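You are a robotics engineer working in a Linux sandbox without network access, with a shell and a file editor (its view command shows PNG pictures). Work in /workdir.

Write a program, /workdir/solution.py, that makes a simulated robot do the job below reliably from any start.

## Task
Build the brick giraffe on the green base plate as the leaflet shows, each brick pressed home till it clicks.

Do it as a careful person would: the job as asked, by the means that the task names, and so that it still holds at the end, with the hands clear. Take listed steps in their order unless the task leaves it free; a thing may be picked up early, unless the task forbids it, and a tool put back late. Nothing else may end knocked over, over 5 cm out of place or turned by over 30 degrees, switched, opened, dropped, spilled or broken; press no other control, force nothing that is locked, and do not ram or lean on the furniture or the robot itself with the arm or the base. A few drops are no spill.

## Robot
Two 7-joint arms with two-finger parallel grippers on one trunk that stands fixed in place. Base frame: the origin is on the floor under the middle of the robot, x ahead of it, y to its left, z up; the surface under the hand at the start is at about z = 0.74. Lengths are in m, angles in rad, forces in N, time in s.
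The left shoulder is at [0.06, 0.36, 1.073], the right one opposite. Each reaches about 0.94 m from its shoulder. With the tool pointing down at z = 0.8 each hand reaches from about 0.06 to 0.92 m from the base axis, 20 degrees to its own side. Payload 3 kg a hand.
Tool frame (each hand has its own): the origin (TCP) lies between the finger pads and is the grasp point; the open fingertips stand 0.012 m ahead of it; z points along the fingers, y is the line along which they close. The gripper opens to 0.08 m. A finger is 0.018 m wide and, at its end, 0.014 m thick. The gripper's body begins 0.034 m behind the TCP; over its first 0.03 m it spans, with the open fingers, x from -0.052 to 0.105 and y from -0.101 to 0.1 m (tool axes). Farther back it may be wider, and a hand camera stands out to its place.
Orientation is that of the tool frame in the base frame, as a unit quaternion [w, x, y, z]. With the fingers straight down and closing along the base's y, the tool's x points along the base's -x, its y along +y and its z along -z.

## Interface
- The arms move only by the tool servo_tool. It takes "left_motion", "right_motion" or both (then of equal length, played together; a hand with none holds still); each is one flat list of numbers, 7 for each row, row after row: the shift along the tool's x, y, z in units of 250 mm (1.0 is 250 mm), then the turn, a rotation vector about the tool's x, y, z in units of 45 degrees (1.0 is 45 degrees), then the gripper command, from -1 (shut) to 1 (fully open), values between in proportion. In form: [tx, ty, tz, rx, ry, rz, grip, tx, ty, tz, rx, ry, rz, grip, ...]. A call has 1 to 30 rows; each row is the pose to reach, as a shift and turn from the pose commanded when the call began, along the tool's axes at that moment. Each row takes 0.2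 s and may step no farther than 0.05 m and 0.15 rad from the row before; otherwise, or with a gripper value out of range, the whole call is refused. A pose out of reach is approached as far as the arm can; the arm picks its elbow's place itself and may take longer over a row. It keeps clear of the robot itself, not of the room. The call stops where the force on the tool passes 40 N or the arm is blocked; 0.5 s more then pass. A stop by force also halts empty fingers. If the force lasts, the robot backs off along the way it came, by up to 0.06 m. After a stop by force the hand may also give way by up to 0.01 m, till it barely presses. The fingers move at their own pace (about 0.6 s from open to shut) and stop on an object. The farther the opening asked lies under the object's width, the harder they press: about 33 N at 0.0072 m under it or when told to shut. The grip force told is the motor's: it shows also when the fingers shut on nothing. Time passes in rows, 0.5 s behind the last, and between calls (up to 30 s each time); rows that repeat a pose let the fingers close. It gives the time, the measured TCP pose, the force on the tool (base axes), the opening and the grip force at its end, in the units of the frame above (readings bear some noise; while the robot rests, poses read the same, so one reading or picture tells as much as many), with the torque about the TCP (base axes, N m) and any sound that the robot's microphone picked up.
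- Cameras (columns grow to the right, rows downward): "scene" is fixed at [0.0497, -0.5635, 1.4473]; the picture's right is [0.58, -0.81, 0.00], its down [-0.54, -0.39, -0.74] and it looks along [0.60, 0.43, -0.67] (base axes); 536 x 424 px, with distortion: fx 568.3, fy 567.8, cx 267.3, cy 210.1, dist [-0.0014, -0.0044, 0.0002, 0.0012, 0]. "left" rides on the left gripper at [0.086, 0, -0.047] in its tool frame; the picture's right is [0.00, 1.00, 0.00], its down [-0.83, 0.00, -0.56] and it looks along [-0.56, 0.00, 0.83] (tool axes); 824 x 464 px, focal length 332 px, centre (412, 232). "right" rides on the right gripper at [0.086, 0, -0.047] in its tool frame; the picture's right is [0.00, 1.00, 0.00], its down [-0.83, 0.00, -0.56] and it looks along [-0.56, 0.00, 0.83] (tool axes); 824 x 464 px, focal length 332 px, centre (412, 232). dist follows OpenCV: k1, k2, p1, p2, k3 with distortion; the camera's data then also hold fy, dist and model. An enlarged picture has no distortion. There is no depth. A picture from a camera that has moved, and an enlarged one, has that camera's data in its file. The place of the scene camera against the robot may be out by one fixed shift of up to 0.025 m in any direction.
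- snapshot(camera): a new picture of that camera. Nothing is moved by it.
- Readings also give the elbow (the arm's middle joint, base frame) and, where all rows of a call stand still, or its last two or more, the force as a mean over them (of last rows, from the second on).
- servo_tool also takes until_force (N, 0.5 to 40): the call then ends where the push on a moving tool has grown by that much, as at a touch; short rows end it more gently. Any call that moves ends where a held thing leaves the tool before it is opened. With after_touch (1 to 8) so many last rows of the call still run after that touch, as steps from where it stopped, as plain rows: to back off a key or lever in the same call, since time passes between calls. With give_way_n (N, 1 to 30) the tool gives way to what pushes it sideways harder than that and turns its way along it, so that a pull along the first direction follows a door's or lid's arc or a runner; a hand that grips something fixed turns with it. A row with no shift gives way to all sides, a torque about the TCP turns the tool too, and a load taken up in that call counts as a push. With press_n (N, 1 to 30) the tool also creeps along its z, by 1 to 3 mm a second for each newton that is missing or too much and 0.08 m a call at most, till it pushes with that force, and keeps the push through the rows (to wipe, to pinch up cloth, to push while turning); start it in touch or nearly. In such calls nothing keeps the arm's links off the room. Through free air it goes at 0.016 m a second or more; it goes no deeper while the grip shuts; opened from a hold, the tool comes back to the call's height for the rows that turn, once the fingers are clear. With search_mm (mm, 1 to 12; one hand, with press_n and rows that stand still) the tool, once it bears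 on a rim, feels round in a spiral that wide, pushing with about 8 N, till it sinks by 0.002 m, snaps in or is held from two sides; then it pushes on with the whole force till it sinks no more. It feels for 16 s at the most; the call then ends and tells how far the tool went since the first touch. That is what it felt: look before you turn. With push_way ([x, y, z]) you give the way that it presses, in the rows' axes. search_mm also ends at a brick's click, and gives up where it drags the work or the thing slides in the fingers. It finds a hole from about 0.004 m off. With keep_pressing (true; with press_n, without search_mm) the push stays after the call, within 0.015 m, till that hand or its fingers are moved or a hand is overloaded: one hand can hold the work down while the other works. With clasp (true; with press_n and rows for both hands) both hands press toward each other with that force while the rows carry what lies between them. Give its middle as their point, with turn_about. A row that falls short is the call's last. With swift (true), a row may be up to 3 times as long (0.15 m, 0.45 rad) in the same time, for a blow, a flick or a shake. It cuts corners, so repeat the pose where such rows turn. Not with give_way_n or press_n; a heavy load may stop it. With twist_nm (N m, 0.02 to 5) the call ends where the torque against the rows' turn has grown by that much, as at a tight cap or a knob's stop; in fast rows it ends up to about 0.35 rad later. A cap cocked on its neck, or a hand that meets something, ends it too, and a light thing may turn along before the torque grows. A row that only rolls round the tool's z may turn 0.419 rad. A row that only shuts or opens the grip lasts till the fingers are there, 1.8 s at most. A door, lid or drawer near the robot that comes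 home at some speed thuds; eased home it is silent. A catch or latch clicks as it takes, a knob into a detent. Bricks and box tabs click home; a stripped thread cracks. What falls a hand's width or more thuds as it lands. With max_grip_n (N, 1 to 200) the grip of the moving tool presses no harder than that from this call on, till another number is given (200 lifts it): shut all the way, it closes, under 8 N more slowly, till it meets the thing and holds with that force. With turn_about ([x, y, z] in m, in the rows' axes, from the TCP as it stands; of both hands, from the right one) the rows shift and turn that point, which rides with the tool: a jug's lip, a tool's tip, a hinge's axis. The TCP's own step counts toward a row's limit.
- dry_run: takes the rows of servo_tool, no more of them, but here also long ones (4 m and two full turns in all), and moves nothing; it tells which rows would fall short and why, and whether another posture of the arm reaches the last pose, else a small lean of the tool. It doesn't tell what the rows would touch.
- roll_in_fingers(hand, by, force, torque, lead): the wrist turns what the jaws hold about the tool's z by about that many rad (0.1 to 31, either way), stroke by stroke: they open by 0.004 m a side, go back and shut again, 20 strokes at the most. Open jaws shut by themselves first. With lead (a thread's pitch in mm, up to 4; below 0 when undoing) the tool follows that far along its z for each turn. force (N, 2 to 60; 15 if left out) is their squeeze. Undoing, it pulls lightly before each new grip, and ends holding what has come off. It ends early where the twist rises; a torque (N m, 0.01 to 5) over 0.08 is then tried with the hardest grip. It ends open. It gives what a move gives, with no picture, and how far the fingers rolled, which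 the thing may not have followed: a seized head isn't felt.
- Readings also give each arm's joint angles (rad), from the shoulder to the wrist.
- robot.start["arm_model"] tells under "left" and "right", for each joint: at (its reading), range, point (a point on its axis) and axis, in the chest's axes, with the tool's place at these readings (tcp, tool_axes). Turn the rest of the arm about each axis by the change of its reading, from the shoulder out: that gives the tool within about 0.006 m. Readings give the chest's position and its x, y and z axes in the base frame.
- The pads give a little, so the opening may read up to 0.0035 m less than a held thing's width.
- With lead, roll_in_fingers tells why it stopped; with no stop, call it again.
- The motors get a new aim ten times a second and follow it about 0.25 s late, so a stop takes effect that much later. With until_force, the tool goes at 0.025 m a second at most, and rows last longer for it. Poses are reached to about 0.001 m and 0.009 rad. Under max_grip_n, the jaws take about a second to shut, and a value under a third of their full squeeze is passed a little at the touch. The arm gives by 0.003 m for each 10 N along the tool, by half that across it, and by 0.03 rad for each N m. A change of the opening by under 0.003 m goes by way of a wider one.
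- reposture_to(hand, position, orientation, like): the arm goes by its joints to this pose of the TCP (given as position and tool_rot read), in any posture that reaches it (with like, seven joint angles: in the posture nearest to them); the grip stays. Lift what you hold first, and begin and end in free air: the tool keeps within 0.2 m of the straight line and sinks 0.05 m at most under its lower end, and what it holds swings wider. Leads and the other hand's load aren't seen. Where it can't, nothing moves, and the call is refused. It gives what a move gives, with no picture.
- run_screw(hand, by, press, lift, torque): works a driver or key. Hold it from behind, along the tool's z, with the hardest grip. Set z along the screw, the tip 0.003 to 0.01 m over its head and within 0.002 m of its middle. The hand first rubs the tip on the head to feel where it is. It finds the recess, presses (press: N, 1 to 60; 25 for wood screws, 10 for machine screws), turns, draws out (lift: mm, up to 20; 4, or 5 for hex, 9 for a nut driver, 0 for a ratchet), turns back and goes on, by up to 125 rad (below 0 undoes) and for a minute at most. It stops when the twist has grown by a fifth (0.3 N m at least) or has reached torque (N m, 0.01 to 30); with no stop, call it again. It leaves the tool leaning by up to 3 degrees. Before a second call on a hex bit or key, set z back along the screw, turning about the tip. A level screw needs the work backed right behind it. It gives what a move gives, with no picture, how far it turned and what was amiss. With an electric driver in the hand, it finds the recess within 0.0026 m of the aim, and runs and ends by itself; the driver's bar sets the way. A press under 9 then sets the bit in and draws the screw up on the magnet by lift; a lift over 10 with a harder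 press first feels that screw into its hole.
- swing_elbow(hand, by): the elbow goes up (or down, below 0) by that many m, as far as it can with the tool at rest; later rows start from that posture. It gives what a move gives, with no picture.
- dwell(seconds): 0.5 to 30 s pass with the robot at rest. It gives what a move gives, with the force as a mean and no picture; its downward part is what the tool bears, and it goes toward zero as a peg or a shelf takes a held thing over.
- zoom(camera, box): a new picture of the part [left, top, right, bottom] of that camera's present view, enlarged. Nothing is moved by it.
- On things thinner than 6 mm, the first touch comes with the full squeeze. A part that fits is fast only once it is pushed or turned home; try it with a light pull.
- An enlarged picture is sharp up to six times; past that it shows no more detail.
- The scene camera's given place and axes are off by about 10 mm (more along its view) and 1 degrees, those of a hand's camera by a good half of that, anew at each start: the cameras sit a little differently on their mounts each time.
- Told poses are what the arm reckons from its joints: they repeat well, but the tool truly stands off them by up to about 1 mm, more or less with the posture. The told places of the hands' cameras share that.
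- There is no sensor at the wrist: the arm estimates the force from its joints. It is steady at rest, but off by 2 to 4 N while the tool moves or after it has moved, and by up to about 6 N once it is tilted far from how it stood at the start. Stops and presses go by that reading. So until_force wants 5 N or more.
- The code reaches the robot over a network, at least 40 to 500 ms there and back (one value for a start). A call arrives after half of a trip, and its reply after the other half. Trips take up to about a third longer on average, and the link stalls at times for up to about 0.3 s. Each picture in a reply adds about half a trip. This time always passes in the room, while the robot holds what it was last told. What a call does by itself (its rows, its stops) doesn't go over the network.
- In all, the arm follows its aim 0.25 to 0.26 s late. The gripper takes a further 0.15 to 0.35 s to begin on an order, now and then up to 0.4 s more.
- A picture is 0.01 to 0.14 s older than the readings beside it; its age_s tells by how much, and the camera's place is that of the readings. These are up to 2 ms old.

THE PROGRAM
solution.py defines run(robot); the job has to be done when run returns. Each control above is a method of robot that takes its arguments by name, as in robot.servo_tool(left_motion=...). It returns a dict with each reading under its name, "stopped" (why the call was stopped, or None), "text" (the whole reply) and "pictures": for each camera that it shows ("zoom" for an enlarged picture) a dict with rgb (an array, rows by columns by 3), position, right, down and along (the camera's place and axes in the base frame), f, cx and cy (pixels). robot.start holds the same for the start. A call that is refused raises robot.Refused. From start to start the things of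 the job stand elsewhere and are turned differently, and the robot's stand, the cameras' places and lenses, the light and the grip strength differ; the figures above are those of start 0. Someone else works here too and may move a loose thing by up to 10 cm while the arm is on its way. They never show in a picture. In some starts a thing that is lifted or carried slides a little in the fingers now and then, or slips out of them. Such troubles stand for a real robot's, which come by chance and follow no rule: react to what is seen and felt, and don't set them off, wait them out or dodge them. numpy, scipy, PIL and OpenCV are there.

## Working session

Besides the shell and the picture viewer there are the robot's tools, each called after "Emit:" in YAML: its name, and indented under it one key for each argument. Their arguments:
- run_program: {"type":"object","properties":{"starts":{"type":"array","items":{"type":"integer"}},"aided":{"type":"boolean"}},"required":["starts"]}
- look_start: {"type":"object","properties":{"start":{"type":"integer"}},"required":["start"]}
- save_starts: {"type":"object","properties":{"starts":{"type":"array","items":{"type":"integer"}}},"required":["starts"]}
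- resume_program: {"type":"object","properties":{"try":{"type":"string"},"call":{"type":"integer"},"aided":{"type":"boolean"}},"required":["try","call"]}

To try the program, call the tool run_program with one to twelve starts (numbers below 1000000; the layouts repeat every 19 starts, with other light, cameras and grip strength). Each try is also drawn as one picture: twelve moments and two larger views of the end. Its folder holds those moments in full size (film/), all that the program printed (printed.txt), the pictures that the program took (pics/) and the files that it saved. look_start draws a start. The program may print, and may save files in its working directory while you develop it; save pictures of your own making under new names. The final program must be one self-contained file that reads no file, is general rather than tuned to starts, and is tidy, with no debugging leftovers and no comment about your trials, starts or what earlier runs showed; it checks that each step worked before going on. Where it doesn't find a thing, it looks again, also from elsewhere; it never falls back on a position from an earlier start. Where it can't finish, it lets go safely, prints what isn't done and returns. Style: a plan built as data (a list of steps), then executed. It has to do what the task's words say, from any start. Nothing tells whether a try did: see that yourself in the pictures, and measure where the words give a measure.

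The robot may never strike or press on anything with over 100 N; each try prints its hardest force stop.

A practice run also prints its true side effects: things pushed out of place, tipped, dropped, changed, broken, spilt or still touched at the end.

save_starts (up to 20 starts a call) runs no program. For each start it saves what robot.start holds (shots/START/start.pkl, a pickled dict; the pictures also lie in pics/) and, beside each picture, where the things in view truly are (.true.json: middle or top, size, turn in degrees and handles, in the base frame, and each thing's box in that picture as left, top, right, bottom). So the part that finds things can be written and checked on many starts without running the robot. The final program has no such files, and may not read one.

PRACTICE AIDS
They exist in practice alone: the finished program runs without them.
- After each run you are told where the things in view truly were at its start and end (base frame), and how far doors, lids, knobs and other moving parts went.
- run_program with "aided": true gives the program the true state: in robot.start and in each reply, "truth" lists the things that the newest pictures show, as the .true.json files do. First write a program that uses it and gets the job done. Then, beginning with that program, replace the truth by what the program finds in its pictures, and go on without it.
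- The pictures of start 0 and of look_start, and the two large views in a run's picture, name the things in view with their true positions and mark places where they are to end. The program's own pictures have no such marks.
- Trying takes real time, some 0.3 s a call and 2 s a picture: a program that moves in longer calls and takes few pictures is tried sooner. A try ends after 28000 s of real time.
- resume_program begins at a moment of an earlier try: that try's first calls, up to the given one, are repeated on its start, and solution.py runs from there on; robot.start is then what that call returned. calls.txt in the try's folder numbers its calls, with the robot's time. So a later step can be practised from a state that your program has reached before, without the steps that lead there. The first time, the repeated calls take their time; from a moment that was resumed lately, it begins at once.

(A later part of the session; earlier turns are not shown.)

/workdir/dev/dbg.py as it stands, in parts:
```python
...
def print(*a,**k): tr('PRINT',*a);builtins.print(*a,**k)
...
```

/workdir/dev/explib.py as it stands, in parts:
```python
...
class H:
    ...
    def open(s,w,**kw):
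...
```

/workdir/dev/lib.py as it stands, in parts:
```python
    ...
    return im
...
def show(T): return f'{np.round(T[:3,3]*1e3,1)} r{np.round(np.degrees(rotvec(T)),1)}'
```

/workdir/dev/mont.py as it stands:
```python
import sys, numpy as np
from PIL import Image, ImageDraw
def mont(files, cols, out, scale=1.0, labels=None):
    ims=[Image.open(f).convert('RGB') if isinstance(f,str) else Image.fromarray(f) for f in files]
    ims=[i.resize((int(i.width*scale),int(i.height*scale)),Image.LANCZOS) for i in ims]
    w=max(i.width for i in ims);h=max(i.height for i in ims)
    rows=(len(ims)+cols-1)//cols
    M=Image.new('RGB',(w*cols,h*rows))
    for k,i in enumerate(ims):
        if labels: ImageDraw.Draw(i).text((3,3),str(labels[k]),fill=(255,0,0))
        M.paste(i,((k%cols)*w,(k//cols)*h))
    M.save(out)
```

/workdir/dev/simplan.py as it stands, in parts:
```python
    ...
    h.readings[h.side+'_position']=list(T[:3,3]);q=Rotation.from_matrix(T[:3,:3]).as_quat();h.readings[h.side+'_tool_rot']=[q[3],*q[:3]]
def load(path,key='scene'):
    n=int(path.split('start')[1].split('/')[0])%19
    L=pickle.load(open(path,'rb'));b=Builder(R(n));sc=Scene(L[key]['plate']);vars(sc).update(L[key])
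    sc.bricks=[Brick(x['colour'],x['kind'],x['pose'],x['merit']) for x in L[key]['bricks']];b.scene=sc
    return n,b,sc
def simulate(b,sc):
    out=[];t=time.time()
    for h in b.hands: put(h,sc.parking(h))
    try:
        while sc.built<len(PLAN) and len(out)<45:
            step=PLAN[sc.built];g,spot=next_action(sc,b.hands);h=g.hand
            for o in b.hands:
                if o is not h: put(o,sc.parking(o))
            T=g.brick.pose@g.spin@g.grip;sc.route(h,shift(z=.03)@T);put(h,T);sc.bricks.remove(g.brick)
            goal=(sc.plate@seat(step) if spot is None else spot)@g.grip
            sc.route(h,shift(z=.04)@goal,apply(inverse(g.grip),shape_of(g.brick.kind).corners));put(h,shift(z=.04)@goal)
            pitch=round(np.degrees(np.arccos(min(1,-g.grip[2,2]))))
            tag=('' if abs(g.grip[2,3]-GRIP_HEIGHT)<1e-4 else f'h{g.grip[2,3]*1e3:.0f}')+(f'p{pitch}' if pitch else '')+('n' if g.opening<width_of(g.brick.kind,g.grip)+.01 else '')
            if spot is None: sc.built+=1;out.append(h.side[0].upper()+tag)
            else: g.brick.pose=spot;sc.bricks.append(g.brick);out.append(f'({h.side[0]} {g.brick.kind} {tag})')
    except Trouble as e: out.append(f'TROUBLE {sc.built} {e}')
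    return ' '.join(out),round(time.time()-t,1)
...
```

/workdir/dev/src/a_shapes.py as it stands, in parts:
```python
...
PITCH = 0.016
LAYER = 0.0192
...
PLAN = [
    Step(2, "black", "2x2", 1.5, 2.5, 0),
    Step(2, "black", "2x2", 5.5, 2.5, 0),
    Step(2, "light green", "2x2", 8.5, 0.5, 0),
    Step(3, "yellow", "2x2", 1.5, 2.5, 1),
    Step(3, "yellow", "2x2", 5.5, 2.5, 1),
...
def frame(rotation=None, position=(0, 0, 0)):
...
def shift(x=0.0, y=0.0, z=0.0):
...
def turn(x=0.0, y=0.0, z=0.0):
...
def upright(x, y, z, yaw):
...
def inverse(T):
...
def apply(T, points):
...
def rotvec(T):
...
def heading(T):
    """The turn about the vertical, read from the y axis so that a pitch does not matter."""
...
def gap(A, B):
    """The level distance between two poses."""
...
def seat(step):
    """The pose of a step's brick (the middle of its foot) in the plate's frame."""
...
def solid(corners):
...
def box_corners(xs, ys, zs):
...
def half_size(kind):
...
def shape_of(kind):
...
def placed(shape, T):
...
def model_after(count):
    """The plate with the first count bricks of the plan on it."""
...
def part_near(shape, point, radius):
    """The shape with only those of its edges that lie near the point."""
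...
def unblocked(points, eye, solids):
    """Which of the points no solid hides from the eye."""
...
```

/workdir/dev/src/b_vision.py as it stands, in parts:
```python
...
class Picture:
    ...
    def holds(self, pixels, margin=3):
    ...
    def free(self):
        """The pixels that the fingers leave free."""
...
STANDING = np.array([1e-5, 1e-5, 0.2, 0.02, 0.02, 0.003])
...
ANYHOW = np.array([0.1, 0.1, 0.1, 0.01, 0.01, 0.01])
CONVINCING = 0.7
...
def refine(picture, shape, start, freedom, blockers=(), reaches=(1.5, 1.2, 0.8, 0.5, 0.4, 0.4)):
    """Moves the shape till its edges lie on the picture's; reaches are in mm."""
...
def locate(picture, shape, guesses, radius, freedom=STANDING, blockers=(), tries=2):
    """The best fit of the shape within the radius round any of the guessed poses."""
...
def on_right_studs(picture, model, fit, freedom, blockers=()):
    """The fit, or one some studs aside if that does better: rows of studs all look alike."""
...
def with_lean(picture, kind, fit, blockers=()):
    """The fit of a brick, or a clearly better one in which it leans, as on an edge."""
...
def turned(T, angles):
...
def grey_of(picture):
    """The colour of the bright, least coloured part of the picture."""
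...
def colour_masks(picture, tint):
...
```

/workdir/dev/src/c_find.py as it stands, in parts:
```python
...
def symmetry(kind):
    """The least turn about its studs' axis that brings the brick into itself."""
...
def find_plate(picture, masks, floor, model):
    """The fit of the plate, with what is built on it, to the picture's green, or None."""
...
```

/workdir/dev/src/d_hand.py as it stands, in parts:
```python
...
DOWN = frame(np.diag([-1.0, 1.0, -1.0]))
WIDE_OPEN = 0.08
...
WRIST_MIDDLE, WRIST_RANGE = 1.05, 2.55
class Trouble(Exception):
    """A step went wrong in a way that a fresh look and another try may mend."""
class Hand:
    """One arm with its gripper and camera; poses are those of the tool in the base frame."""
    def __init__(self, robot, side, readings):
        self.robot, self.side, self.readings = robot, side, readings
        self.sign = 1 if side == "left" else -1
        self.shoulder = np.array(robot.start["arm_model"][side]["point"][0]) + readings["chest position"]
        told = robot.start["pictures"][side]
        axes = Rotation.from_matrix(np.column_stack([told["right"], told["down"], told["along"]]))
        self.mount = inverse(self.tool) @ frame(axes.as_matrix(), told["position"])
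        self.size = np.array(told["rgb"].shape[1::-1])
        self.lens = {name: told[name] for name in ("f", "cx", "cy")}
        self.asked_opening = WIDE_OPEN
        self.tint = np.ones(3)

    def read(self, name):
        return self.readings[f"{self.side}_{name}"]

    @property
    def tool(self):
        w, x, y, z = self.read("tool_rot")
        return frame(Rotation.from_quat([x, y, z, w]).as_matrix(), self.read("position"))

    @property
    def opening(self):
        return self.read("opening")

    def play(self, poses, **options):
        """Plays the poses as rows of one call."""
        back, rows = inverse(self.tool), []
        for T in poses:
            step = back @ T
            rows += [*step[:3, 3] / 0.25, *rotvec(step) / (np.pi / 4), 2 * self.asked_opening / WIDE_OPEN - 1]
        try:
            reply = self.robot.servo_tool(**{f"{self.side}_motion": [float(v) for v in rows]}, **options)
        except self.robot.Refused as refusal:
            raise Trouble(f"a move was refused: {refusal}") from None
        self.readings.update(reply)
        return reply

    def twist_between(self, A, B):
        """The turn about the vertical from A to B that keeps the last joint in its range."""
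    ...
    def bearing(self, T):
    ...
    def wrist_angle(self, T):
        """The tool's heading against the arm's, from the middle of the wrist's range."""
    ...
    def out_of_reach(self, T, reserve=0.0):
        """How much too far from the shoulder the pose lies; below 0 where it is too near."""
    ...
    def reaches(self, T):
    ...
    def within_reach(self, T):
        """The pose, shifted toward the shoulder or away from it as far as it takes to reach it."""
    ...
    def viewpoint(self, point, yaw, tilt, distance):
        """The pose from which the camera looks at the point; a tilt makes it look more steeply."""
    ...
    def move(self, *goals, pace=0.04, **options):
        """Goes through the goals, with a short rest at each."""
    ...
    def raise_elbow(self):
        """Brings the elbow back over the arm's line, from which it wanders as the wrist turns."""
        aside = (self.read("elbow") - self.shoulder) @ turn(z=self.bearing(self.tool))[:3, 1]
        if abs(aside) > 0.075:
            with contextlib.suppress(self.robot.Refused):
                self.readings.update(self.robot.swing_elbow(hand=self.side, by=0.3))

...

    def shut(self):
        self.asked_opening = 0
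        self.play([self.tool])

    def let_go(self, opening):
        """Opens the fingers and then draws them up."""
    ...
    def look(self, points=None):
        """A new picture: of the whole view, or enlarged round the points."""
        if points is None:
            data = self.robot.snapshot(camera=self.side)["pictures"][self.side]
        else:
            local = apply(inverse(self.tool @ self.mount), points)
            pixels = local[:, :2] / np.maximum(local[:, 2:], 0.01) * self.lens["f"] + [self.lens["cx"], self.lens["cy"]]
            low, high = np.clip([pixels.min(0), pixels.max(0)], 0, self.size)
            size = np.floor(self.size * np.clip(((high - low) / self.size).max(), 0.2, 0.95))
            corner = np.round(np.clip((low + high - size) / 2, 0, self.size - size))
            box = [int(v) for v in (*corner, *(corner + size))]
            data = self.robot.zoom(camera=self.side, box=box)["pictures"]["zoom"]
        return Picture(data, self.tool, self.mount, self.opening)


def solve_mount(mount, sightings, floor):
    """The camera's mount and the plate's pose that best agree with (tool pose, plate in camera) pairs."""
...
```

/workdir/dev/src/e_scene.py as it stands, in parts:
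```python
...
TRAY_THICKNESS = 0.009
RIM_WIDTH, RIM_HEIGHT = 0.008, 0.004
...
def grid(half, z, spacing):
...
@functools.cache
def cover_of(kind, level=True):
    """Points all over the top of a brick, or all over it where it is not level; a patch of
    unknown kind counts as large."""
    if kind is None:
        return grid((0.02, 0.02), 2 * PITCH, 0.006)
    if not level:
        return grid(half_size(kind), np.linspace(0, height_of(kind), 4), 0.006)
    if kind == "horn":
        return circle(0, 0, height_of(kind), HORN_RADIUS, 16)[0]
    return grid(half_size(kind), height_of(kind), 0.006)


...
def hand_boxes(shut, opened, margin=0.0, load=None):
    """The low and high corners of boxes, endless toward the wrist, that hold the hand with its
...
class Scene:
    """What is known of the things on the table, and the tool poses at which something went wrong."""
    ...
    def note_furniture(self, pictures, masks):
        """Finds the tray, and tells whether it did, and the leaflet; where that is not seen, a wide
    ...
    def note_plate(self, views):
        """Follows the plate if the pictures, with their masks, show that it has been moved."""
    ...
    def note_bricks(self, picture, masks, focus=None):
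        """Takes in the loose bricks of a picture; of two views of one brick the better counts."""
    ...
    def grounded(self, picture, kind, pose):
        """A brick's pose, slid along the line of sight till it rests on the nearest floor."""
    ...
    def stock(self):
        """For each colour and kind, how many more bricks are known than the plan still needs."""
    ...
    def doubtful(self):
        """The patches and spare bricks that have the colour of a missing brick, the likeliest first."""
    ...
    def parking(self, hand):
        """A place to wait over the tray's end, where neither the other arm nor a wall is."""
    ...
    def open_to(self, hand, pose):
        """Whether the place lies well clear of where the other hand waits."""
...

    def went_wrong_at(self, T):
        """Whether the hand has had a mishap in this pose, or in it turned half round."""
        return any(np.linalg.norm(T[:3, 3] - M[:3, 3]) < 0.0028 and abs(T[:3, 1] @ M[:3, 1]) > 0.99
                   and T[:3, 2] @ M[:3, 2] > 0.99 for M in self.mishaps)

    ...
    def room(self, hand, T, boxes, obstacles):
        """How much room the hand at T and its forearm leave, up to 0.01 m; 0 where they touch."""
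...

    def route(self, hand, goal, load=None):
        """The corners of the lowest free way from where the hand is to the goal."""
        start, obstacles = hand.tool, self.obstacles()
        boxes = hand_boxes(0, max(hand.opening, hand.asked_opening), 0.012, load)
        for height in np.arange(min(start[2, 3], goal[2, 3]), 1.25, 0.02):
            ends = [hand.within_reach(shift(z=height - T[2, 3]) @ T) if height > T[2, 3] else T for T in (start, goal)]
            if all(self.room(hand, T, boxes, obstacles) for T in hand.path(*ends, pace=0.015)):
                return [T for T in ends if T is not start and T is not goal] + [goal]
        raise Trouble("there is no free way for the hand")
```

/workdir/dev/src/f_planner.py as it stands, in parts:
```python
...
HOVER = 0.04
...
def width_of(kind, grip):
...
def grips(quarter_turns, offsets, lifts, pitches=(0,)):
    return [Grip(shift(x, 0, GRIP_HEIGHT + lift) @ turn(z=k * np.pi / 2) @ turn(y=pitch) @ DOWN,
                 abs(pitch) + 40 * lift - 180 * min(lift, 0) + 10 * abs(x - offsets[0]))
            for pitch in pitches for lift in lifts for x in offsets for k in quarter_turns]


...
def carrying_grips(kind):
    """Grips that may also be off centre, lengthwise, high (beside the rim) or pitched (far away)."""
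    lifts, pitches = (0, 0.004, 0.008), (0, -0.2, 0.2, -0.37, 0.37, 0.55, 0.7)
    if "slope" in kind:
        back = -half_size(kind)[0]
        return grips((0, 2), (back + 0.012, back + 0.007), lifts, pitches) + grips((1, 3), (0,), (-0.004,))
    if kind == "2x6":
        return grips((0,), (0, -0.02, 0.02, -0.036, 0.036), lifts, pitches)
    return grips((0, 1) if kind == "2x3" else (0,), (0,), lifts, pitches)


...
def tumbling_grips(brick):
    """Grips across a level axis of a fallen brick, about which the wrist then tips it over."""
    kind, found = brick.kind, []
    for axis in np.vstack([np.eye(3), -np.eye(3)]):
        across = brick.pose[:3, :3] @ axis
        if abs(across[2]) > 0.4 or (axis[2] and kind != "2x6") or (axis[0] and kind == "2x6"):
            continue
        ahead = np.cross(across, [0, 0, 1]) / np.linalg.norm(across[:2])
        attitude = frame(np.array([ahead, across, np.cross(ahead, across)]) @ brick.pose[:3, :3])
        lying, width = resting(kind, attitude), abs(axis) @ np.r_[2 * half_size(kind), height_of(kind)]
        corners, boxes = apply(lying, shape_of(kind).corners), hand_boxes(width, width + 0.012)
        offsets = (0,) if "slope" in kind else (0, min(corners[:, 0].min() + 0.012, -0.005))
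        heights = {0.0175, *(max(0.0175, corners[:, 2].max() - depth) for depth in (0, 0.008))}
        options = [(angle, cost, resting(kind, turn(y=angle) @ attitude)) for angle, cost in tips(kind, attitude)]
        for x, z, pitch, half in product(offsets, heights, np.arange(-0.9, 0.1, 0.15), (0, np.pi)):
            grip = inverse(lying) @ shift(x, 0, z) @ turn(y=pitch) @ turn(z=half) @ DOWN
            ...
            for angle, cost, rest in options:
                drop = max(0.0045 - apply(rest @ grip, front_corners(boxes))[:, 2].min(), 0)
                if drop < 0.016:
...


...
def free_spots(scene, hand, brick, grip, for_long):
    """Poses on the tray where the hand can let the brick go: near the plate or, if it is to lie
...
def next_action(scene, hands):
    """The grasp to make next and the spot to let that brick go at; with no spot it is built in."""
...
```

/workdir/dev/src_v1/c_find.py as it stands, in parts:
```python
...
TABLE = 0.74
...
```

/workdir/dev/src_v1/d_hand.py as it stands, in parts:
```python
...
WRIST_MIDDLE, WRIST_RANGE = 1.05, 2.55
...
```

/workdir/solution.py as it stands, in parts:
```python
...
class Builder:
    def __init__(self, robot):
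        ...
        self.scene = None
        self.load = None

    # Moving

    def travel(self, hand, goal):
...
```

```bash
cd /workdir; sed -i 's/drop = max(0.0045 - apply/drop = max(0.002 - apply/' dev/src/f_planner.py
python3 - <<'E'
p='dev/src/d_hand.py';s=open(p).read()
s=s.replace('''        self.tint = np.ones(3)

    def read''','''        self.tint = np.ones(3)
        self.sounds = ""

    def call(self, control, **arguments):
        """Calls one of the robot's controls, and keeps its readings and what was heard."""
        try:
            reply = control(**arguments)
        except self.robot.Refused as refusal:
            raise Trouble(f"a call was refused: {refusal}") from None
        self.readings.update(reply)
        self.sounds += str(reply.get("heard") or "")
        return reply

    def read''')
s=s.replace('''        try:
            reply = self.robot.servo_tool(**{f"{self.side}_motion": [float(v) for v in rows]}, **options)
        except self.robot.Refused as refusal:
            raise Trouble(f"a move was refused: {refusal}") from None
        self.readings.update(reply)
        return reply
''','''        return self.call(self.robot.servo_tool, **{f"{self.side}_motion": [float(v) for v in rows]}, **options)
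''')
s=s.replace('''            with contextlib.suppress(self.robot.Refused):
                self.readings.update(self.robot.swing_elbow(hand=self.side, by=0.3))''','''            with contextlib.suppress(Trouble):
                self.call(self.robot.swing_elbow, hand=self.side, by=0.3)''')
s=s.replace('self.robot.snapshot(camera=self.side)','self.call(self.robot.snapshot, camera=self.side)')
s=s.replace('self.robot.zoom(camera=self.side, box=box)','self.call(self.robot.zoom, camera=self.side, box=box)')
s=s.replace('''    def shut(self):
        self.asked_opening = 0
        self.play([self.tool])
''','''    def set_fingers(self, opening):
        self.asked_opening = min(opening, WIDE_OPEN)
        self.play([self.tool])
''')
s=s.rstrip('\n')+'\n\n\n'
open(p,'w').write(s)
E
cat > dev/src/g_builder.py <<'E'


# ------------------------------------------------------------------------------- doing the job

OVERVIEWS = [(0.48, 0.2), (0.58, 0.17), (0.4, 0.25)]
CALIBRATION_VIEWS = np.radians([(-70, -10), (0, 25), (80, 20), (160, 0)])
LOOK_ALIKES = [("2x2", "2x2 slope"), ("2x3", "2x3 slope")]
PRESSING_FORCES = {"horn": (10, 16), "2x6": (30,), "2x3 slope": (30,)}
# Where, in the plate's x and y, a brick that did not go on is aimed at the following tries.
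NUDGES = [(0, 0), (0, 0), (0.0008, 0), (-0.0008, 0), (0, 0.0008), (0, -0.0008)]
SUNK, HOME = 0.0025, 0.001
TRIES = 8


class Load:
    """A brick in a hand, with its pose in the tool's frame."""

    def __init__(self, grasp):
        self.hand, self.brick, self.grip = grasp.hand, grasp.brick, grasp.grip
        self.hold = inverse(self.hand.tool) @ self.brick.pose @ grasp.spin
        self.shape, self.width = shape_of(self.brick.kind), width_of(self.brick.kind, self.grip.pose)

    @property
    def pose(self):
        return self.hand.tool @ self.hold

    @property
    def gripped(self):
        return abs(self.hand.opening - self.width) < 0.004

    def tool_for(self, pose):
        return pose @ inverse(self.hold)

    def measure(self, picture):
        """Finds how the brick sits in the fingers, in which it may have slid or swung."""
        fit = locate(picture, self.shape, [self.pose], 0.004, ANYHOW)
        if fit.support < CONVINCING:
            slid = [picture.tool @ shift(z=z) @ turn(y=pitch) @ self.hold
                    for z in (-0.003, 0, 0.003, 0.006, 0.009) for pitch in np.arange(-0.4, 0.45, 0.1)]
            fit = max(fit, locate(picture, self.shape, slid, 0.008, ANYHOW, tries=4), key=lambda f: f.support)
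        if fit.support < 0.45 or not self.gripped:
            raise Trouble("the brick in the hand is not to be made out")
        self.hold = inverse(picture.tool) @ fit.pose


class Builder:
    def __init__(self, robot):
        readings = dict(robot.start)
        self.hands = [Hand(robot, side, readings) for side in ("left", "right")]
        self.scene = None
        self.load = None

    # Moving

    def travel(self, hand, goal):
        """Moves the hand to the goal by a free way, with the other arm out of it."""
        for other in self.hands:
            if other is not hand:
                self.park(other)
        self.follow_route(hand, goal)

    def park(self, hand):
        if gap(hand.tool, self.scene.parking(hand)) > 0.03 or hand.tool[2, 3] < 1.05:
            self.follow_route(hand, self.scene.parking(hand))

    def follow_route(self, hand, goal):
        loaded = self.load and self.load.hand is hand
        corners = apply(self.load.hold, self.load.shape.corners) if loaded else None
        hand.raise_elbow()
        reply = hand.move(*self.scene.route(hand, goal, corners))
        if loaded and not self.load.gripped:
            raise Trouble("the brick slipped out of the fingers")
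        if reply["stopped"] or np.linalg.norm(hand.tool[:3, 3] - goal[:3, 3]) > 0.015:
            raise Trouble(f"the {hand.side} hand did not get where it was sent")

    def view_from(self, hand, pose):
        """A picture from the pose, or from as near it as there is room and reach."""
        hand.asked_opening = WIDE_OPEN
        self.travel(hand, self.scene.with_room(hand, pose))
        return hand.look()

    def view_of(self, point, tilt, distance, yaw=0.0):
        """A picture of the point by the nearer hand, and its colour masks."""
        hand = self.nearer_hand(point)
        picture = self.view_from(hand, hand.viewpoint(point, yaw, tilt, distance))
        return picture, colour_masks(picture, hand.tint)

    def nearer_hand(self, point):
        return min(self.hands, key=lambda hand: np.linalg.norm(point - hand.shoulder))

    # Looking

    def prepare(self):
        self.take_bearings()
        for hand in sorted(self.hands, key=lambda hand: -gap(self.scene.plate, shift(*hand.shoulder))):
            self.calibrate(hand)
        self.survey()

    def take_bearings(self):
        """Finds the plate, the tray and the leaflet from high above."""
        pictures, masks, floor = [], [], TABLE + TRAY_THICKNESS
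        for x, y in OVERVIEWS:
            for hand in self.hands:
                hand.raise_elbow()
                hand.move(shift(z=max(1.1 - hand.tool[2, 3], 0)) @ hand.tool,
                          upright(x, y * hand.sign, 1.1, 0) @ turn(y=0.26) @ DOWN)
            fits = []
            for hand in self.hands:
                pictures.append(hand.look())
                hand.tint = grey_of(pictures[-1])
                masks.append(colour_masks(pictures[-1], hand.tint))
                fits.append(find_plate(pictures[-1], masks[-1], floor, model_after(0)))
            if any(fits):
                plate = max(filter(None, fits), key=merit_of).pose
                scene = Scene(upright(*plate[:2, 3], floor, heading(plate)))
                if scene.note_furniture(pictures, masks):
                    self.scene = scene
                    return
        raise Trouble("the base plate on its tray is not to be seen")

    def calibrate(self, hand):
        """Finds how the camera sits on the hand from four views of the plate."""
        scene, model, sightings = self.scene, model_after(0), []
        guesses = [shift(z=z) @ T for z in (-0.009, -0.003, 0.003, 0.009) for T in turned(scene.plate, (-0.015, 0.015))]
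        for angle, tilt in CALIBRATION_VIEWS:
            yaw = hand.bearing(scene.plate) - hand.sign * angle
            picture = self.view_from(hand, hand.viewpoint(scene.plate[:3, 3], yaw, tilt, 0.19))
            fit = on_right_studs(picture, model, locate(picture, model, guesses, 0.016, ANYHOW, tries=3), ANYHOW)
            if fit.support > 0.55:
                sightings.append((picture.tool, inverse(picture.camera) @ fit.pose))
        if len(sightings) < 3:
            raise Trouble("the base plate is not where it was seen")
        mount, plate, misfit = solve_mount(hand.mount, sightings, TABLE + TRAY_THICKNESS)
        if misfit > 2:
            raise Trouble("the views of the base plate disagree")
        hand.mount, scene.plate = mount, plate

    def survey(self):
        """Finds everything anew; while bricks are missing it looks more closely, round the model
        and from farther on."""
        scene = self.scene
        lanes = np.linspace(-0.28, 0.44, 4)
        if gap(self.hands[0].tool, scene.parking(self.hands[0])) > 0.03:
            lanes = lanes[::-1]
        views = [self.view_of(apply(scene.tray, (-0.04, y, 0)), 0.26, 0.35) for y in lanes]
        scene.note_plate(views)
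        scene.note_furniture(*zip(*views))
        scene.bricks = []
        for view in views:
            scene.note_bricks(*view)
        self.clear_up_doubts()
        plate, hand = scene.plate[:3, 3], self.nearer_hand(scene.plate[:3, 3])
        further = [(plate, 0.15, 0.28, hand.bearing(scene.plate) - hand.sign * angle) for angle in (-1.2, 0.9, 3.0)]
        further += [(apply(scene.tray, (x, y, 0)), 0.4, 0.33) for x in (0.12, -0.2) for y in lanes[::-1]]
        for view in further:
            if -scene.stock():
                scene.note_bricks(*self.view_of(*view))
                self.clear_up_doubts()

    def clear_up_doubts(self):
        for _ in range(6):
            for brick in self.scene.doubtful()[:1]:
                self.inspect(brick)

    def inspect(self, brick):
        """Looks closely at what lies where a brick was seen, from a side that the model leaves free."""
        scene, centre = self.scene, brick.centre
        hand, solids = self.nearer_hand(centre), placed(model_after(scene.built), scene.plate).solids
        around = centre + box_corners((-0.02, 0.02), (-0.02, 0.02), (0.01,))

        def drawback(pose):
            eye = (pose @ hand.mount)[:3, 3]
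            return np.linalg.norm(eye - centre) - 0.3 * unblocked(around, eye, solids).mean() + 0.02 * abs(heading(pose))

        yaws = hand.bearing(brick.pose) - hand.sign * (WRIST_MIDDLE + np.linspace(-2.1, 2.1, 5))
        picture = self.view_from(hand, min((scene.with_room(hand, hand.viewpoint(centre, yaw, 0.3, 0.19)) for yaw in yaws),
                                           key=drawback))
        scene.bricks.remove(brick)
        scene.note_bricks(picture, colour_masks(picture, hand.tint), centre)
        for found in scene.bricks:
            found.checked |= np.linalg.norm(found.centre - centre) < 0.035

    def pinpoint(self, hand, brick):
        """Measures a loose brick from just above it; tells whether it is and lies as was thought."""
        scene, kind, before = self.scene, brick.kind, brick.pose
        reach, blockers = np.linalg.norm(half_size(kind)) + 0.015, [solid(c)[None] for c in scene.model()]
        picture = hand.look(brick.centre + box_corners((-reach, reach), (-reach, reach), (-0.012, 0.012)))
        fit = locate(picture, shape_of(kind), turned(before, (0, -0.06, 0.06)), 0.012, STANDING, blockers)
        fit = with_lean(picture, kind, fit, blockers)
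        for other in next((kinds for kinds in LOOK_ALIKES if kind in kinds and brick.stands), ()):
            for pose in turned(fit.pose, np.arange(0, symmetry(other) - 0.1, np.pi / 2 if "2x2" in other else np.pi)):
                rival = refine(picture, shape_of(other), pose, STANDING, blockers)
                if rival.support > max(fit.support + 0.05, CONVINCING):
                    brick.kind, fit = other, rival
        if fit.support < (0.55 if brick.checked else CONVINCING):
            if not brick.checked:
                self.inspect(brick)
            if brick.checked or -scene.stock():
                raise Trouble("the brick is not where it was seen")
            return False
        brick.pose = scene.grounded(picture, brick.kind, fit.pose)
        return brick.kind == kind and gap(brick.pose, before) < 0.004 and np.linalg.norm(rotvec(inverse(before) @ brick.pose)) < 0.12

    def look_at_seat(self, step):
        load = self.load
        round_seat = apply(self.scene.plate @ seat(step), box_corners((-0.035, 0.035), (-0.03, 0.03), (-LAYER, 0)))
        return load.hand.look(np.vstack([round_seat, apply(load.pose, load.shape.corners)]) if step.layer else None)

    def sight(self, step):
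        """Measures, in one picture, the brick in the hand and the model under it."""
        scene, load, picture = self.scene, self.load, self.look_at_seat(step)
        load.measure(picture)
        model = part_near(model_after(scene.built), seat(step)[:3, 3], 0.07 if step.layer else 0.2)
        blockers = [placed(load.shape, load.pose).solids]
        fit = locate(picture, model, [scene.plate], 0.006, STANDING, blockers)
        if step.layer == 0:
            fit = on_right_studs(picture, model, fit, STANDING, blockers)
        if fit.support < 0.55:
            raise Trouble("the model is not where it was")
        scene.plate = fit.pose

    # Handling

    def pick(self, grasp):
        """Takes the brick; gives False where a near look calls for another grasp."""
        hand, brick = grasp.hand, grasp.brick
        hand.asked_opening = grasp.opening
        self.travel(hand, shift(z=0.03) @ brick.pose @ grasp.spin @ grasp.grip.pose)
        if not self.pinpoint(hand, brick):
            return False
        goal = brick.pose @ grasp.spin @ grasp.grip.pose
        with self.scene.noting_mishap(goal):
            hand.move(shift(z=0.021) @ goal, goal, pace=0.011, until_force=9)
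            if hand.tool[2, 3] > goal[2, 3] + 0.0025:
                raise Trouble("the fingers met something on the way down")
            hand.set_fingers(0)
            self.load = Load(grasp)
            self.scene.bricks.remove(brick)
            if not self.load.gripped:
                raise Trouble("the fingers did not get hold of the brick")
        return True

    def lay_down(self, pose):
        """Sets the brick down in the pose, and looks how it lies if it was to topple from there."""
        load, brick, level = self.load, self.load.brick, pose[2, 2] > 0.995
        goal = load.tool_for(pose)
        with self.scene.noting_mishap(goal):
            self.travel(load.hand, shift(z=0.02) @ goal)
            load.hand.move(shift(z=-0.003 * level) @ goal, pace=0.003, until_force=6)
            if load.hand.tool[2, 3] > goal[2, 3] + 0.014:
                raise Trouble("something is in the way where the brick was to be laid")
        brick.pose, brick.merit, brick.checked = shift(z=pose[2, 3] - load.pose[2, 3]) @ load.pose, 0.0, False
        self.scene.bricks.append(brick)
        self.release()
        if not level:
            self.inspect(brick)

    def release(self):
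        load, self.load = self.load, None
        load.hand.let_go(max(load.width, load.hand.opening) + 0.012)

    def lower(self, step, nudge):
        """Sets the brick on its studs, coming down a little aside of any neighbour."""
        scene, load = self.scene, self.load
        goal = load.tool_for(scene.plate @ shift(*nudge) @ seat(step))
        if load.hand.out_of_reach(goal) or goal[2, 2] > -np.cos(0.3):
            raise Trouble("the brick sits too badly in the fingers")
        aside = np.zeros(3)
        for other in PLAN[:scene.built]:
            way = scene.plate[:3, :3] @ (seat(step) - seat(other))[:3, 3]
            if other.layer == step.layer and np.linalg.norm(way) < 2.5 * PITCH:
                aside += 0.002 * way / np.linalg.norm(way)
        beside = [shift(*aside) @ shift(z=z) @ goal for z in (0.028, 0.011)] if aside.any() else []
        if not load.hand.move(*beside, shift(z=0.009) @ goal, pace=0.011, until_force=9)["stopped"]:
            load.hand.play([shift(z=z) @ goal for z in np.arange(0.0075, -0.002, -0.0015)], until_force=6)
        if not load.gripped:
            raise Trouble("the brick slipped out of the fingers")

    def height_over(self, step):
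        return (inverse(self.scene.plate @ seat(step)) @ self.load.pose)[2, 3]

    def press(self, step):
        """Presses the brick that rests on its studs; tells whether it has gone onto them."""
        hand = self.load.hand
        for force in PRESSING_FORCES.get(step.kind, (20, 30)):
            if self.height_over(step) < 0.006:
                hand.press(force)
            if self.height_over(step) > SUNK or (clicked(hand) and self.height_over(step) < HOME):
                break
        if self.height_over(step) < SUNK and not clicked(hand):
            self.load.measure(self.look_at_seat(step))
        return self.height_over(step) < SUNK

    def press_home(self, step):
        """Takes a new grip, amid the brick and toward its ends, and presses till it has clicked."""
        load, hand = self.load, self.load.hand
        length = np.clip(half_size(step.kind)[0] - 0.016, 0, 0.032)
        for x in (0, length, -length):
            if clicked(hand):
                return
            hand.set_fingers(load.width + 0.008)
            hand.move(self.scene.plate @ seat(step) @ shift(x) @ load.grip.pose, pace=0.008, until_force=9)
            hand.set_fingers(0)
            hand.press(16 if step.kind == "horn" else 30)

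    def build_in(self, step):
        scene, load = self.scene, self.load
        for nudge in NUDGES:
            self.travel(load.hand, shift(z=HOVER) @ load.tool_for(scene.plate @ seat(step)))
            self.sight(step)
            load.hand.sounds = ""
            self.lower(step, nudge)
            if self.press(step):
                scene.built += 1
                self.press_home(step)
                self.release()
                if not clicked(load.hand):
                    self.silent.append(step)
                return
            load.hand.move(shift(z=0.03) @ load.hand.tool, pace=0.01)
        raise Trouble("the brick does not go onto its studs")

    def carry_out(self, index):
        """Does one step of the plan, first righting or laying aside any brick that calls for it."""
        for _ in range(14):
            if self.scene.built > index:
                return
            grasp, spot = next_action(self.scene, self.hands)
            if self.pick(grasp):
                self.build_in(PLAN[index]) if spot is None else self.lay_down(spot)
        raise Trouble("no brick comes to hand")

    def free_hands(self):
        """Lays down what a hand still holds."""
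        load = self.load
        if load and load.gripped:
            grip = load.grip._replace(pose=inverse(load.hold))
            spot = next(free_spots(self.scene, load.hand, load.brick, grip, True), None)
            if spot is not None:
                self.lay_down(spot)
        if self.load:
            self.release()

    def recover(self):
        self.free_hands()
        self.survey()

    def withdraw(self):
        if self.scene:
            self.free_hands()
            for hand in self.hands:
                self.park(hand)


def clicked(hand):
    return hand.sounds.count("click") > hand.sounds.count("pop")


def persist(action, recovery=None):
    """Tries the action till it works, with the recovery between tries; tells whether it did."""
    for attempt in range(TRIES):
        try:
            if attempt and recovery:
                recovery()
            action()
            return True
        except Trouble as trouble:
            print(f"  trouble: {trouble}")
    return False


def run(robot):
    builder = Builder(robot)
    if persist(builder.prepare):
        for index in range(len(PLAN)):
            if not persist(functools.partial(builder.carry_out, index), builder.recover):
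                break
    persist(builder.withdraw)
    done = builder.scene.built if builder.scene else 0
    for step in builder.silent:
        print(f"no click was heard: leaflet step {step.number}, {step.colour} {step.kind}")
    for step in PLAN[done:]:
        print(f"not done: leaflet step {step.number}, {step.colour} {step.kind}")
    print(f"{done} of {len(PLAN)} bricks are built in")
E
python3 - <<'E'
p='dev/src/g_builder.py';s=open(p).read()
s=s.replace('''        self.load = None

    # Moving''','''        self.load = None
        self.silent = []

    # Moving''')
open(p,'w').write(s)
p='dev/src/e_scene.py';s=open(p).read()
s=s.replace('''    def went_wrong_at''','''    @contextlib.contextmanager
    def noting_mishap(self, T):
        try:
            yield
        except Trouble:
            self.mishaps.append(T)
            raise

    def went_wrong_at''')
s=s.replace('''    def route(self''','''    def with_room(self, hand, pose):
        """The pose, or one as near above it as the open hand has room and reach."""
        boxes, obstacles = hand_boxes(0, WIDE_OPEN, 0.02), self.obstacles()
        while not self.room(hand, hand.within_reach(pose), boxes, obstacles):
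            pose = shift(z=0.01) @ pose
        return hand.within_reach(pose)

    def route(self''')
open(p,'w').write(s)
p='dev/simplan.py';s=open(p).read()
s=s.replace("g.brick.pose@g.spin@g.grip;","g.brick.pose@g.spin@g.grip.pose;").replace("spot)@g.grip","spot)@g.grip.pose").replace("inverse(g.grip)","inverse(g.grip.pose)").replace("g.grip[","g.grip.pose[").replace("kind,g.grip)","kind,g.grip.pose)")
s=s.replace("vars(sc).update(L[key])","vars(sc).update(L[key]);sc.mishaps=[];refit(sc)")
s=s.replace("def load(","""def refit(sc):
    if sc.fixtures is None: return
    a,b=sc.tray_half+RIM_WIDTH/2
    rims=[apply(shift(x,y),grid(half,RIM_HEIGHT,0.006)) for side in(-1,1) for x,y,half in((side*a,0,(RIM_WIDTH/2,b)),(0,side*b,(a,RIM_WIDTH/2)))]
    sc.fixtures=np.vstack([sc.fixtures,apply(sc.tray,np.vstack(rims))])
def load(""")
open(p,'w').write(s)
E
python3 dev/simplan.py runs/008_start{0,1,2,3,5,6,8,10,12,13}/log.pkl runs/010_start{0,1,3,4,7,9,11,14}/log.pkl
```

```text
0 R R R R R R R L L R L L L L L L (r 2x3 p11) R R L L 8.1
1 R R R R R R R L L R R L L L (r 2x3 ) L (l 2x2 h26) L R R L L 7.0
2 R R R R R R R L L L R R L L R L (r 2x3 p11) L (r 2x3 slope h26) R L TROUBLE 19 no black horn is to be seen 8.0
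3 R R R R R L L L L L L L L R (l 2x2 h26) (r horn ) L (l 2x2 p11) L R (r 2x3 slope ) R R L 9.0
5 R (r 2x2 p11) Rh22n R R R (r 2x2 h26p32) Rh22n (l 2x2 h26p32) Rh22 (l 2x6 ) R (l 2x2 p11) R R (l 2x2 slope ) R (l horn p11) R (l 2x2 slope ) R (l 2x2 ) R (l 2x2 p11) R (l 2x2 ) R (r 2x3 ) R (l 2x3 slope ) R R (l horn ) R 14.8
6 R R R R R R L (l 2x3 slope ) L L L L L L L R L R L L (l horn p11) L 13.0
8 R R R R (r 2x3 slope ) R Rh22 R L L L L L (l 2x2 ) (l 2x2 ) TROUBLE 12 no yellow 2x2 slope can be taken 7.5
10 L R (r 2x2 p11) R (l 2x2 ) L L L R L R R L L L L (r 2x3 ) L R R TROUBLE 17 no yellow 2x3 slope can be taken 7.2
12 R R R (r 2x3 slope ) R (l 2x2 ) R R (r 2x2 h26p32) Rh22 (l 2x6 ) R (l 2x2 ) (r horn h22p11) R R (l 2x2 slope p21) R (l 2x2 ) R (l 2x2 slope h26) R (r 2x2 h26) R (l 2x2 ) R (l 2x2 ) R R (r 2x3 slope ) R R (l horn ) R 13.3
13 R R R R R R R L L L (l horn ) TROUBLE 10 no yellow 2x2 slope can be taken 4.3
0 R R R R R R R L L R L L L L L L (r 2x3 p11) L R L TROUBLE 19 no black horn is to be seen 6.7
1 R R R R R R R L L R R L L L (r 2x3 ) L (l 2x2 h26) L R R L L 7.1
3 R R R R R L L L L L L L L R (l 2x2 h26) (r horn ) L (l 2x2 p11) L R (r 2x3 slope ) R R L 7.8
4 L R R R R R R L L L L L L L R L R R L (l horn h26p11) L 8.9
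7 R R R R R R R L L R (l 2x2 slope h14) L L R L (r 2x3 slope ) L L R R L (l horn p11) L 27.3
9 R R R R R L L L L L L L Lh22 L R (r 2x2 h26) R R R L L 5.4
11 R (r 2x2 p11) R R R R R L L L R L L L (r 2x2 p11) R L (r 2x2 p21) L L L L L 7.2
14 R R R (r 2x3 slope ) R R R R L L L L R (l 2x2 slope ) R L L L R (r 2x3 slope ) R L L 5.7
```

```bash
cd /workdir; cat dev/top.py; cat > dev/t16.py <<'E'
import sys;sys.path.insert(0,'dev')
from simplan import *
for path in sys.argv[1:]:
    n,b,sc=load(path);print(n,*simulate(b,sc))
    if sc.built==20: continue
    step=PLAN[sc.built]
    for br in sc.bricks:
        if (br.colour,br.kind)==(step.colour,step.kind):
            print(' brick',show(br.pose),'tray-local',apply(inverse(sc.tray),br.pose[:3,3])*1e3,'half',sc.tray_half*1e3,'level',sc.level(br.pose[:3,3]))
            lf=sc.leaflet;print('  leaflet',np.round(lf[[0,2,4,6]]*1e3) if len(lf)==8 else lf)
            for h in b.hands:
                ob=sc.obstacles([br]);why=Counter()
                for g in carrying_grips(br.kind):
                    T=br.pose@g.pose;w=width_of(br.kind,g.pose)
                    why['closed' if not sc.open_to(h,br.pose) else 'wrist' if abs(h.wrist_angle(T))>WRIST_RANGE else 'reach' if not h.reaches(T) else 'ok' if sc.room(h,T,hand_boxes(w,w+.007),ob) else 'fixtures' if not sc.room(h,T,hand_boxes(w,w+.007),sc.fixtures) else 'other']+=1
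                print('  ',h.side,dict(why))
E
python3 dev/t16.py runs/008_start{8,10,13}/log.pkl
```

```text
import sys;sys.path.insert(0,'dev')
from simplan import *
from mont import mont
def draw(sc,hands,S=900):
    im=np.full((int(.75*S),int(1.3*S),3),235,'u1')
    px=lambda P:np.round(np.column_stack([(.65-P[:,1])*S,(1.0-P[:,0])*S])).astype(np.int32)
    for u in px(sc.fixtures): cv2.circle(im,tuple(map(int,u)),1,(120,120,120),-1)
    for h in hands:
        for r in(.77,.85): cv2.circle(im,tuple(map(int,px(h.shoulder[None])[0])),int(r*S),(200,160,255),1)
    C={'yellow':(230,170,0),'black':(0,0,0),'brown':(120,60,20),'light green':(130,220,0)}
    cv2.fillConvexPoly(im,cv2.convexHull(px(apply(sc.plate,roof_of('plate')))),(0,130,40))
    for s in PLAN[:sc.built]: cv2.fillConvexPoly(im,cv2.convexHull(px(apply(sc.plate@seat(s),roof_of(s.kind)))),C[s.colour])
    for b in sc.bricks:
        cv2.fillConvexPoly(im,cv2.convexHull(px(apply(b.pose,roof_of(b.kind)))),C[b.colour])
        cv2.putText(im,str(b.kind),tuple(map(int,px(b.pose[None,:3,3])[0]+[14,0])),0,.4,(255,0,0),1,cv2.LINE_AA)
        if b.kind and 'slope' in b.kind: cv2.line(im,*[tuple(map(int,u)) for u in px(apply(b.pose,[(0,0,0),(.03,0,0)]))],(0,0,255),1)
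    return im
if __name__=='__main__':
    ims=[];lab=[]
    for path in sys.argv[1:]:
        n,b,sc=load(path);r=simulate(b,sc);print(n,*r);ims.append(draw(sc,b.hands));lab.append(n)
    mont(ims,2,'dev/m1.png',.8,lab)
8 R R R R (r 2x3 slope ) R Rh22 R L L L L L (l 2x2 ) (l 2x2 ) TROUBLE 12 no yellow 2x2 slope can be taken 8.2
 brick [806.9 257.2 740. ] r[  -0.    -0.  -108.7] tray-local [182.14 352.24  -9.  ] half [154. 389.] level 0.7399629276879003
  leaflet [[ 871. -291.  735.]
 [1020. -272.  995.]
 [ 862. -292.  740.]
 [1011. -273. 1000.]]
   left {'fixtures': 75, 'reach': 11}
   right {'closed': 86}
10 L R (r 2x2 p11) R (l 2x2 ) L L L R L R R L L L L (r 2x3 ) L R R TROUBLE 17 no yellow 2x3 slope can be taken 7.2
 brick [ 292.4 -285.8  738.5] r[ 0.   0.  86.3] tray-local [-182.4  -190.02   -9.  ] half [154. 389.] level 0.7385167954610643
  leaflet [[ 668. -375.  734.]
 [ 818. -376.  993.]
 [ 659. -375.  739.]
 [ 809. -376.  998.]]
   left {'closed': 86}
   right {'reach': 38, 'wrist': 42, 'fixtures': 6}
13 R R R R R R R L L L (l horn ) TROUBLE 10 no yellow 2x2 slope can be taken 4.6
 brick [353.5 375.6 739.8] r[-0.  -0.  46.8] tray-local [-172.21  419.65   -9.  ] half [154. 389.] level 0.7398287639951351
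  leaflet [[ 802. -275.  735.]
 [ 949. -245.  995.]
 [ 794. -277.  740.]
 [ 941. -247. 1000.]]
   left {'reach': 49, 'fixtures': 36, 'wrist': 1}
   right {'closed': 86}
```

```bash
cd /workdir; python3 - <<'E'
p='dev/src/f_planner.py';s=open(p).read()
s=s.replace('''        return grips((0, 2), (back + 0.012, back + 0.007), lifts, pitches) + grips((1, 3), (0,), (-0.004,))
''','''        by_the_lip = [grip for lift, pitch in ((-0.004, 0), (-0.003, 0.2), (-0.002, 0.37))
                      for grip in grips((1, 3), (0,), (lift,), {pitch, -pitch})]
        return grips((0, 2), (back + 0.012, back + 0.007), lifts, pitches) + by_the_lip
''')
s=s.replace("abs(pitch) + 40 * lift - 180 * min(lift, 0) +","abs(pitch) + 40 * lift + (lift < 0) +")
open(p,'w').write(s)
p='dev/top.py';s=open(p).read();s=s.replace('roof_of','cover_of');open(p,'w').write(s)
E
python3 dev/top.py runs/008_start{8,10,13,5}/log.pkl; ls shots/8 shots/8/* | head; python3 -c "
import json;d=json.load(open([f for f in __import__('glob').glob('shots/8/**/*scene*.true.json',recursive=True)][0]));print([ (t['name'],t.get('middle'),t.get('size'),t.get('turn')) for t in (d if isinstance(d,list) else d['things']) if 'brick' not in t['name']])"
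```

```text
8 R R R R (r 2x3 slope ) R Rh22 R L L L L L (l 2x2 ) (l 2x2 ) TROUBLE 12 no yellow 2x2 slope can be taken 8.1
10 L R (r 2x2 p11) R (l 2x2 ) L L L R L R R L L L L (r 2x3 ) L R R (r 2x3 slope h16p21) L L L 7.9
13 R R R R R R R L L L (l 2x2 slope h16p11) L L TROUBLE 12 no yellow 2x2 slope is to be seen 5.2
5 R (r 2x2 p11) Rh22n R R R (r 2x2 h26p32) Rh22n (l 2x2 h26p32) Rh22 (l 2x6 ) R (l 2x2 p11) R R (l 2x2 slope ) R (l horn p11) R (l 2x2 slope ) R (l 2x2 ) R (l 2x2 p11) R (l 2x2 ) R (r 2x3 ) R (l 2x3 slope ) R R (l horn ) R 15.0
shots/8/start.pkl

shots/8:
pics
start.pkl

shots/8/pics:
000_left.json
000_left.png
000_left.true.json
[('green base plate', None, [0.16, 0.096, 0.011], None)]
```

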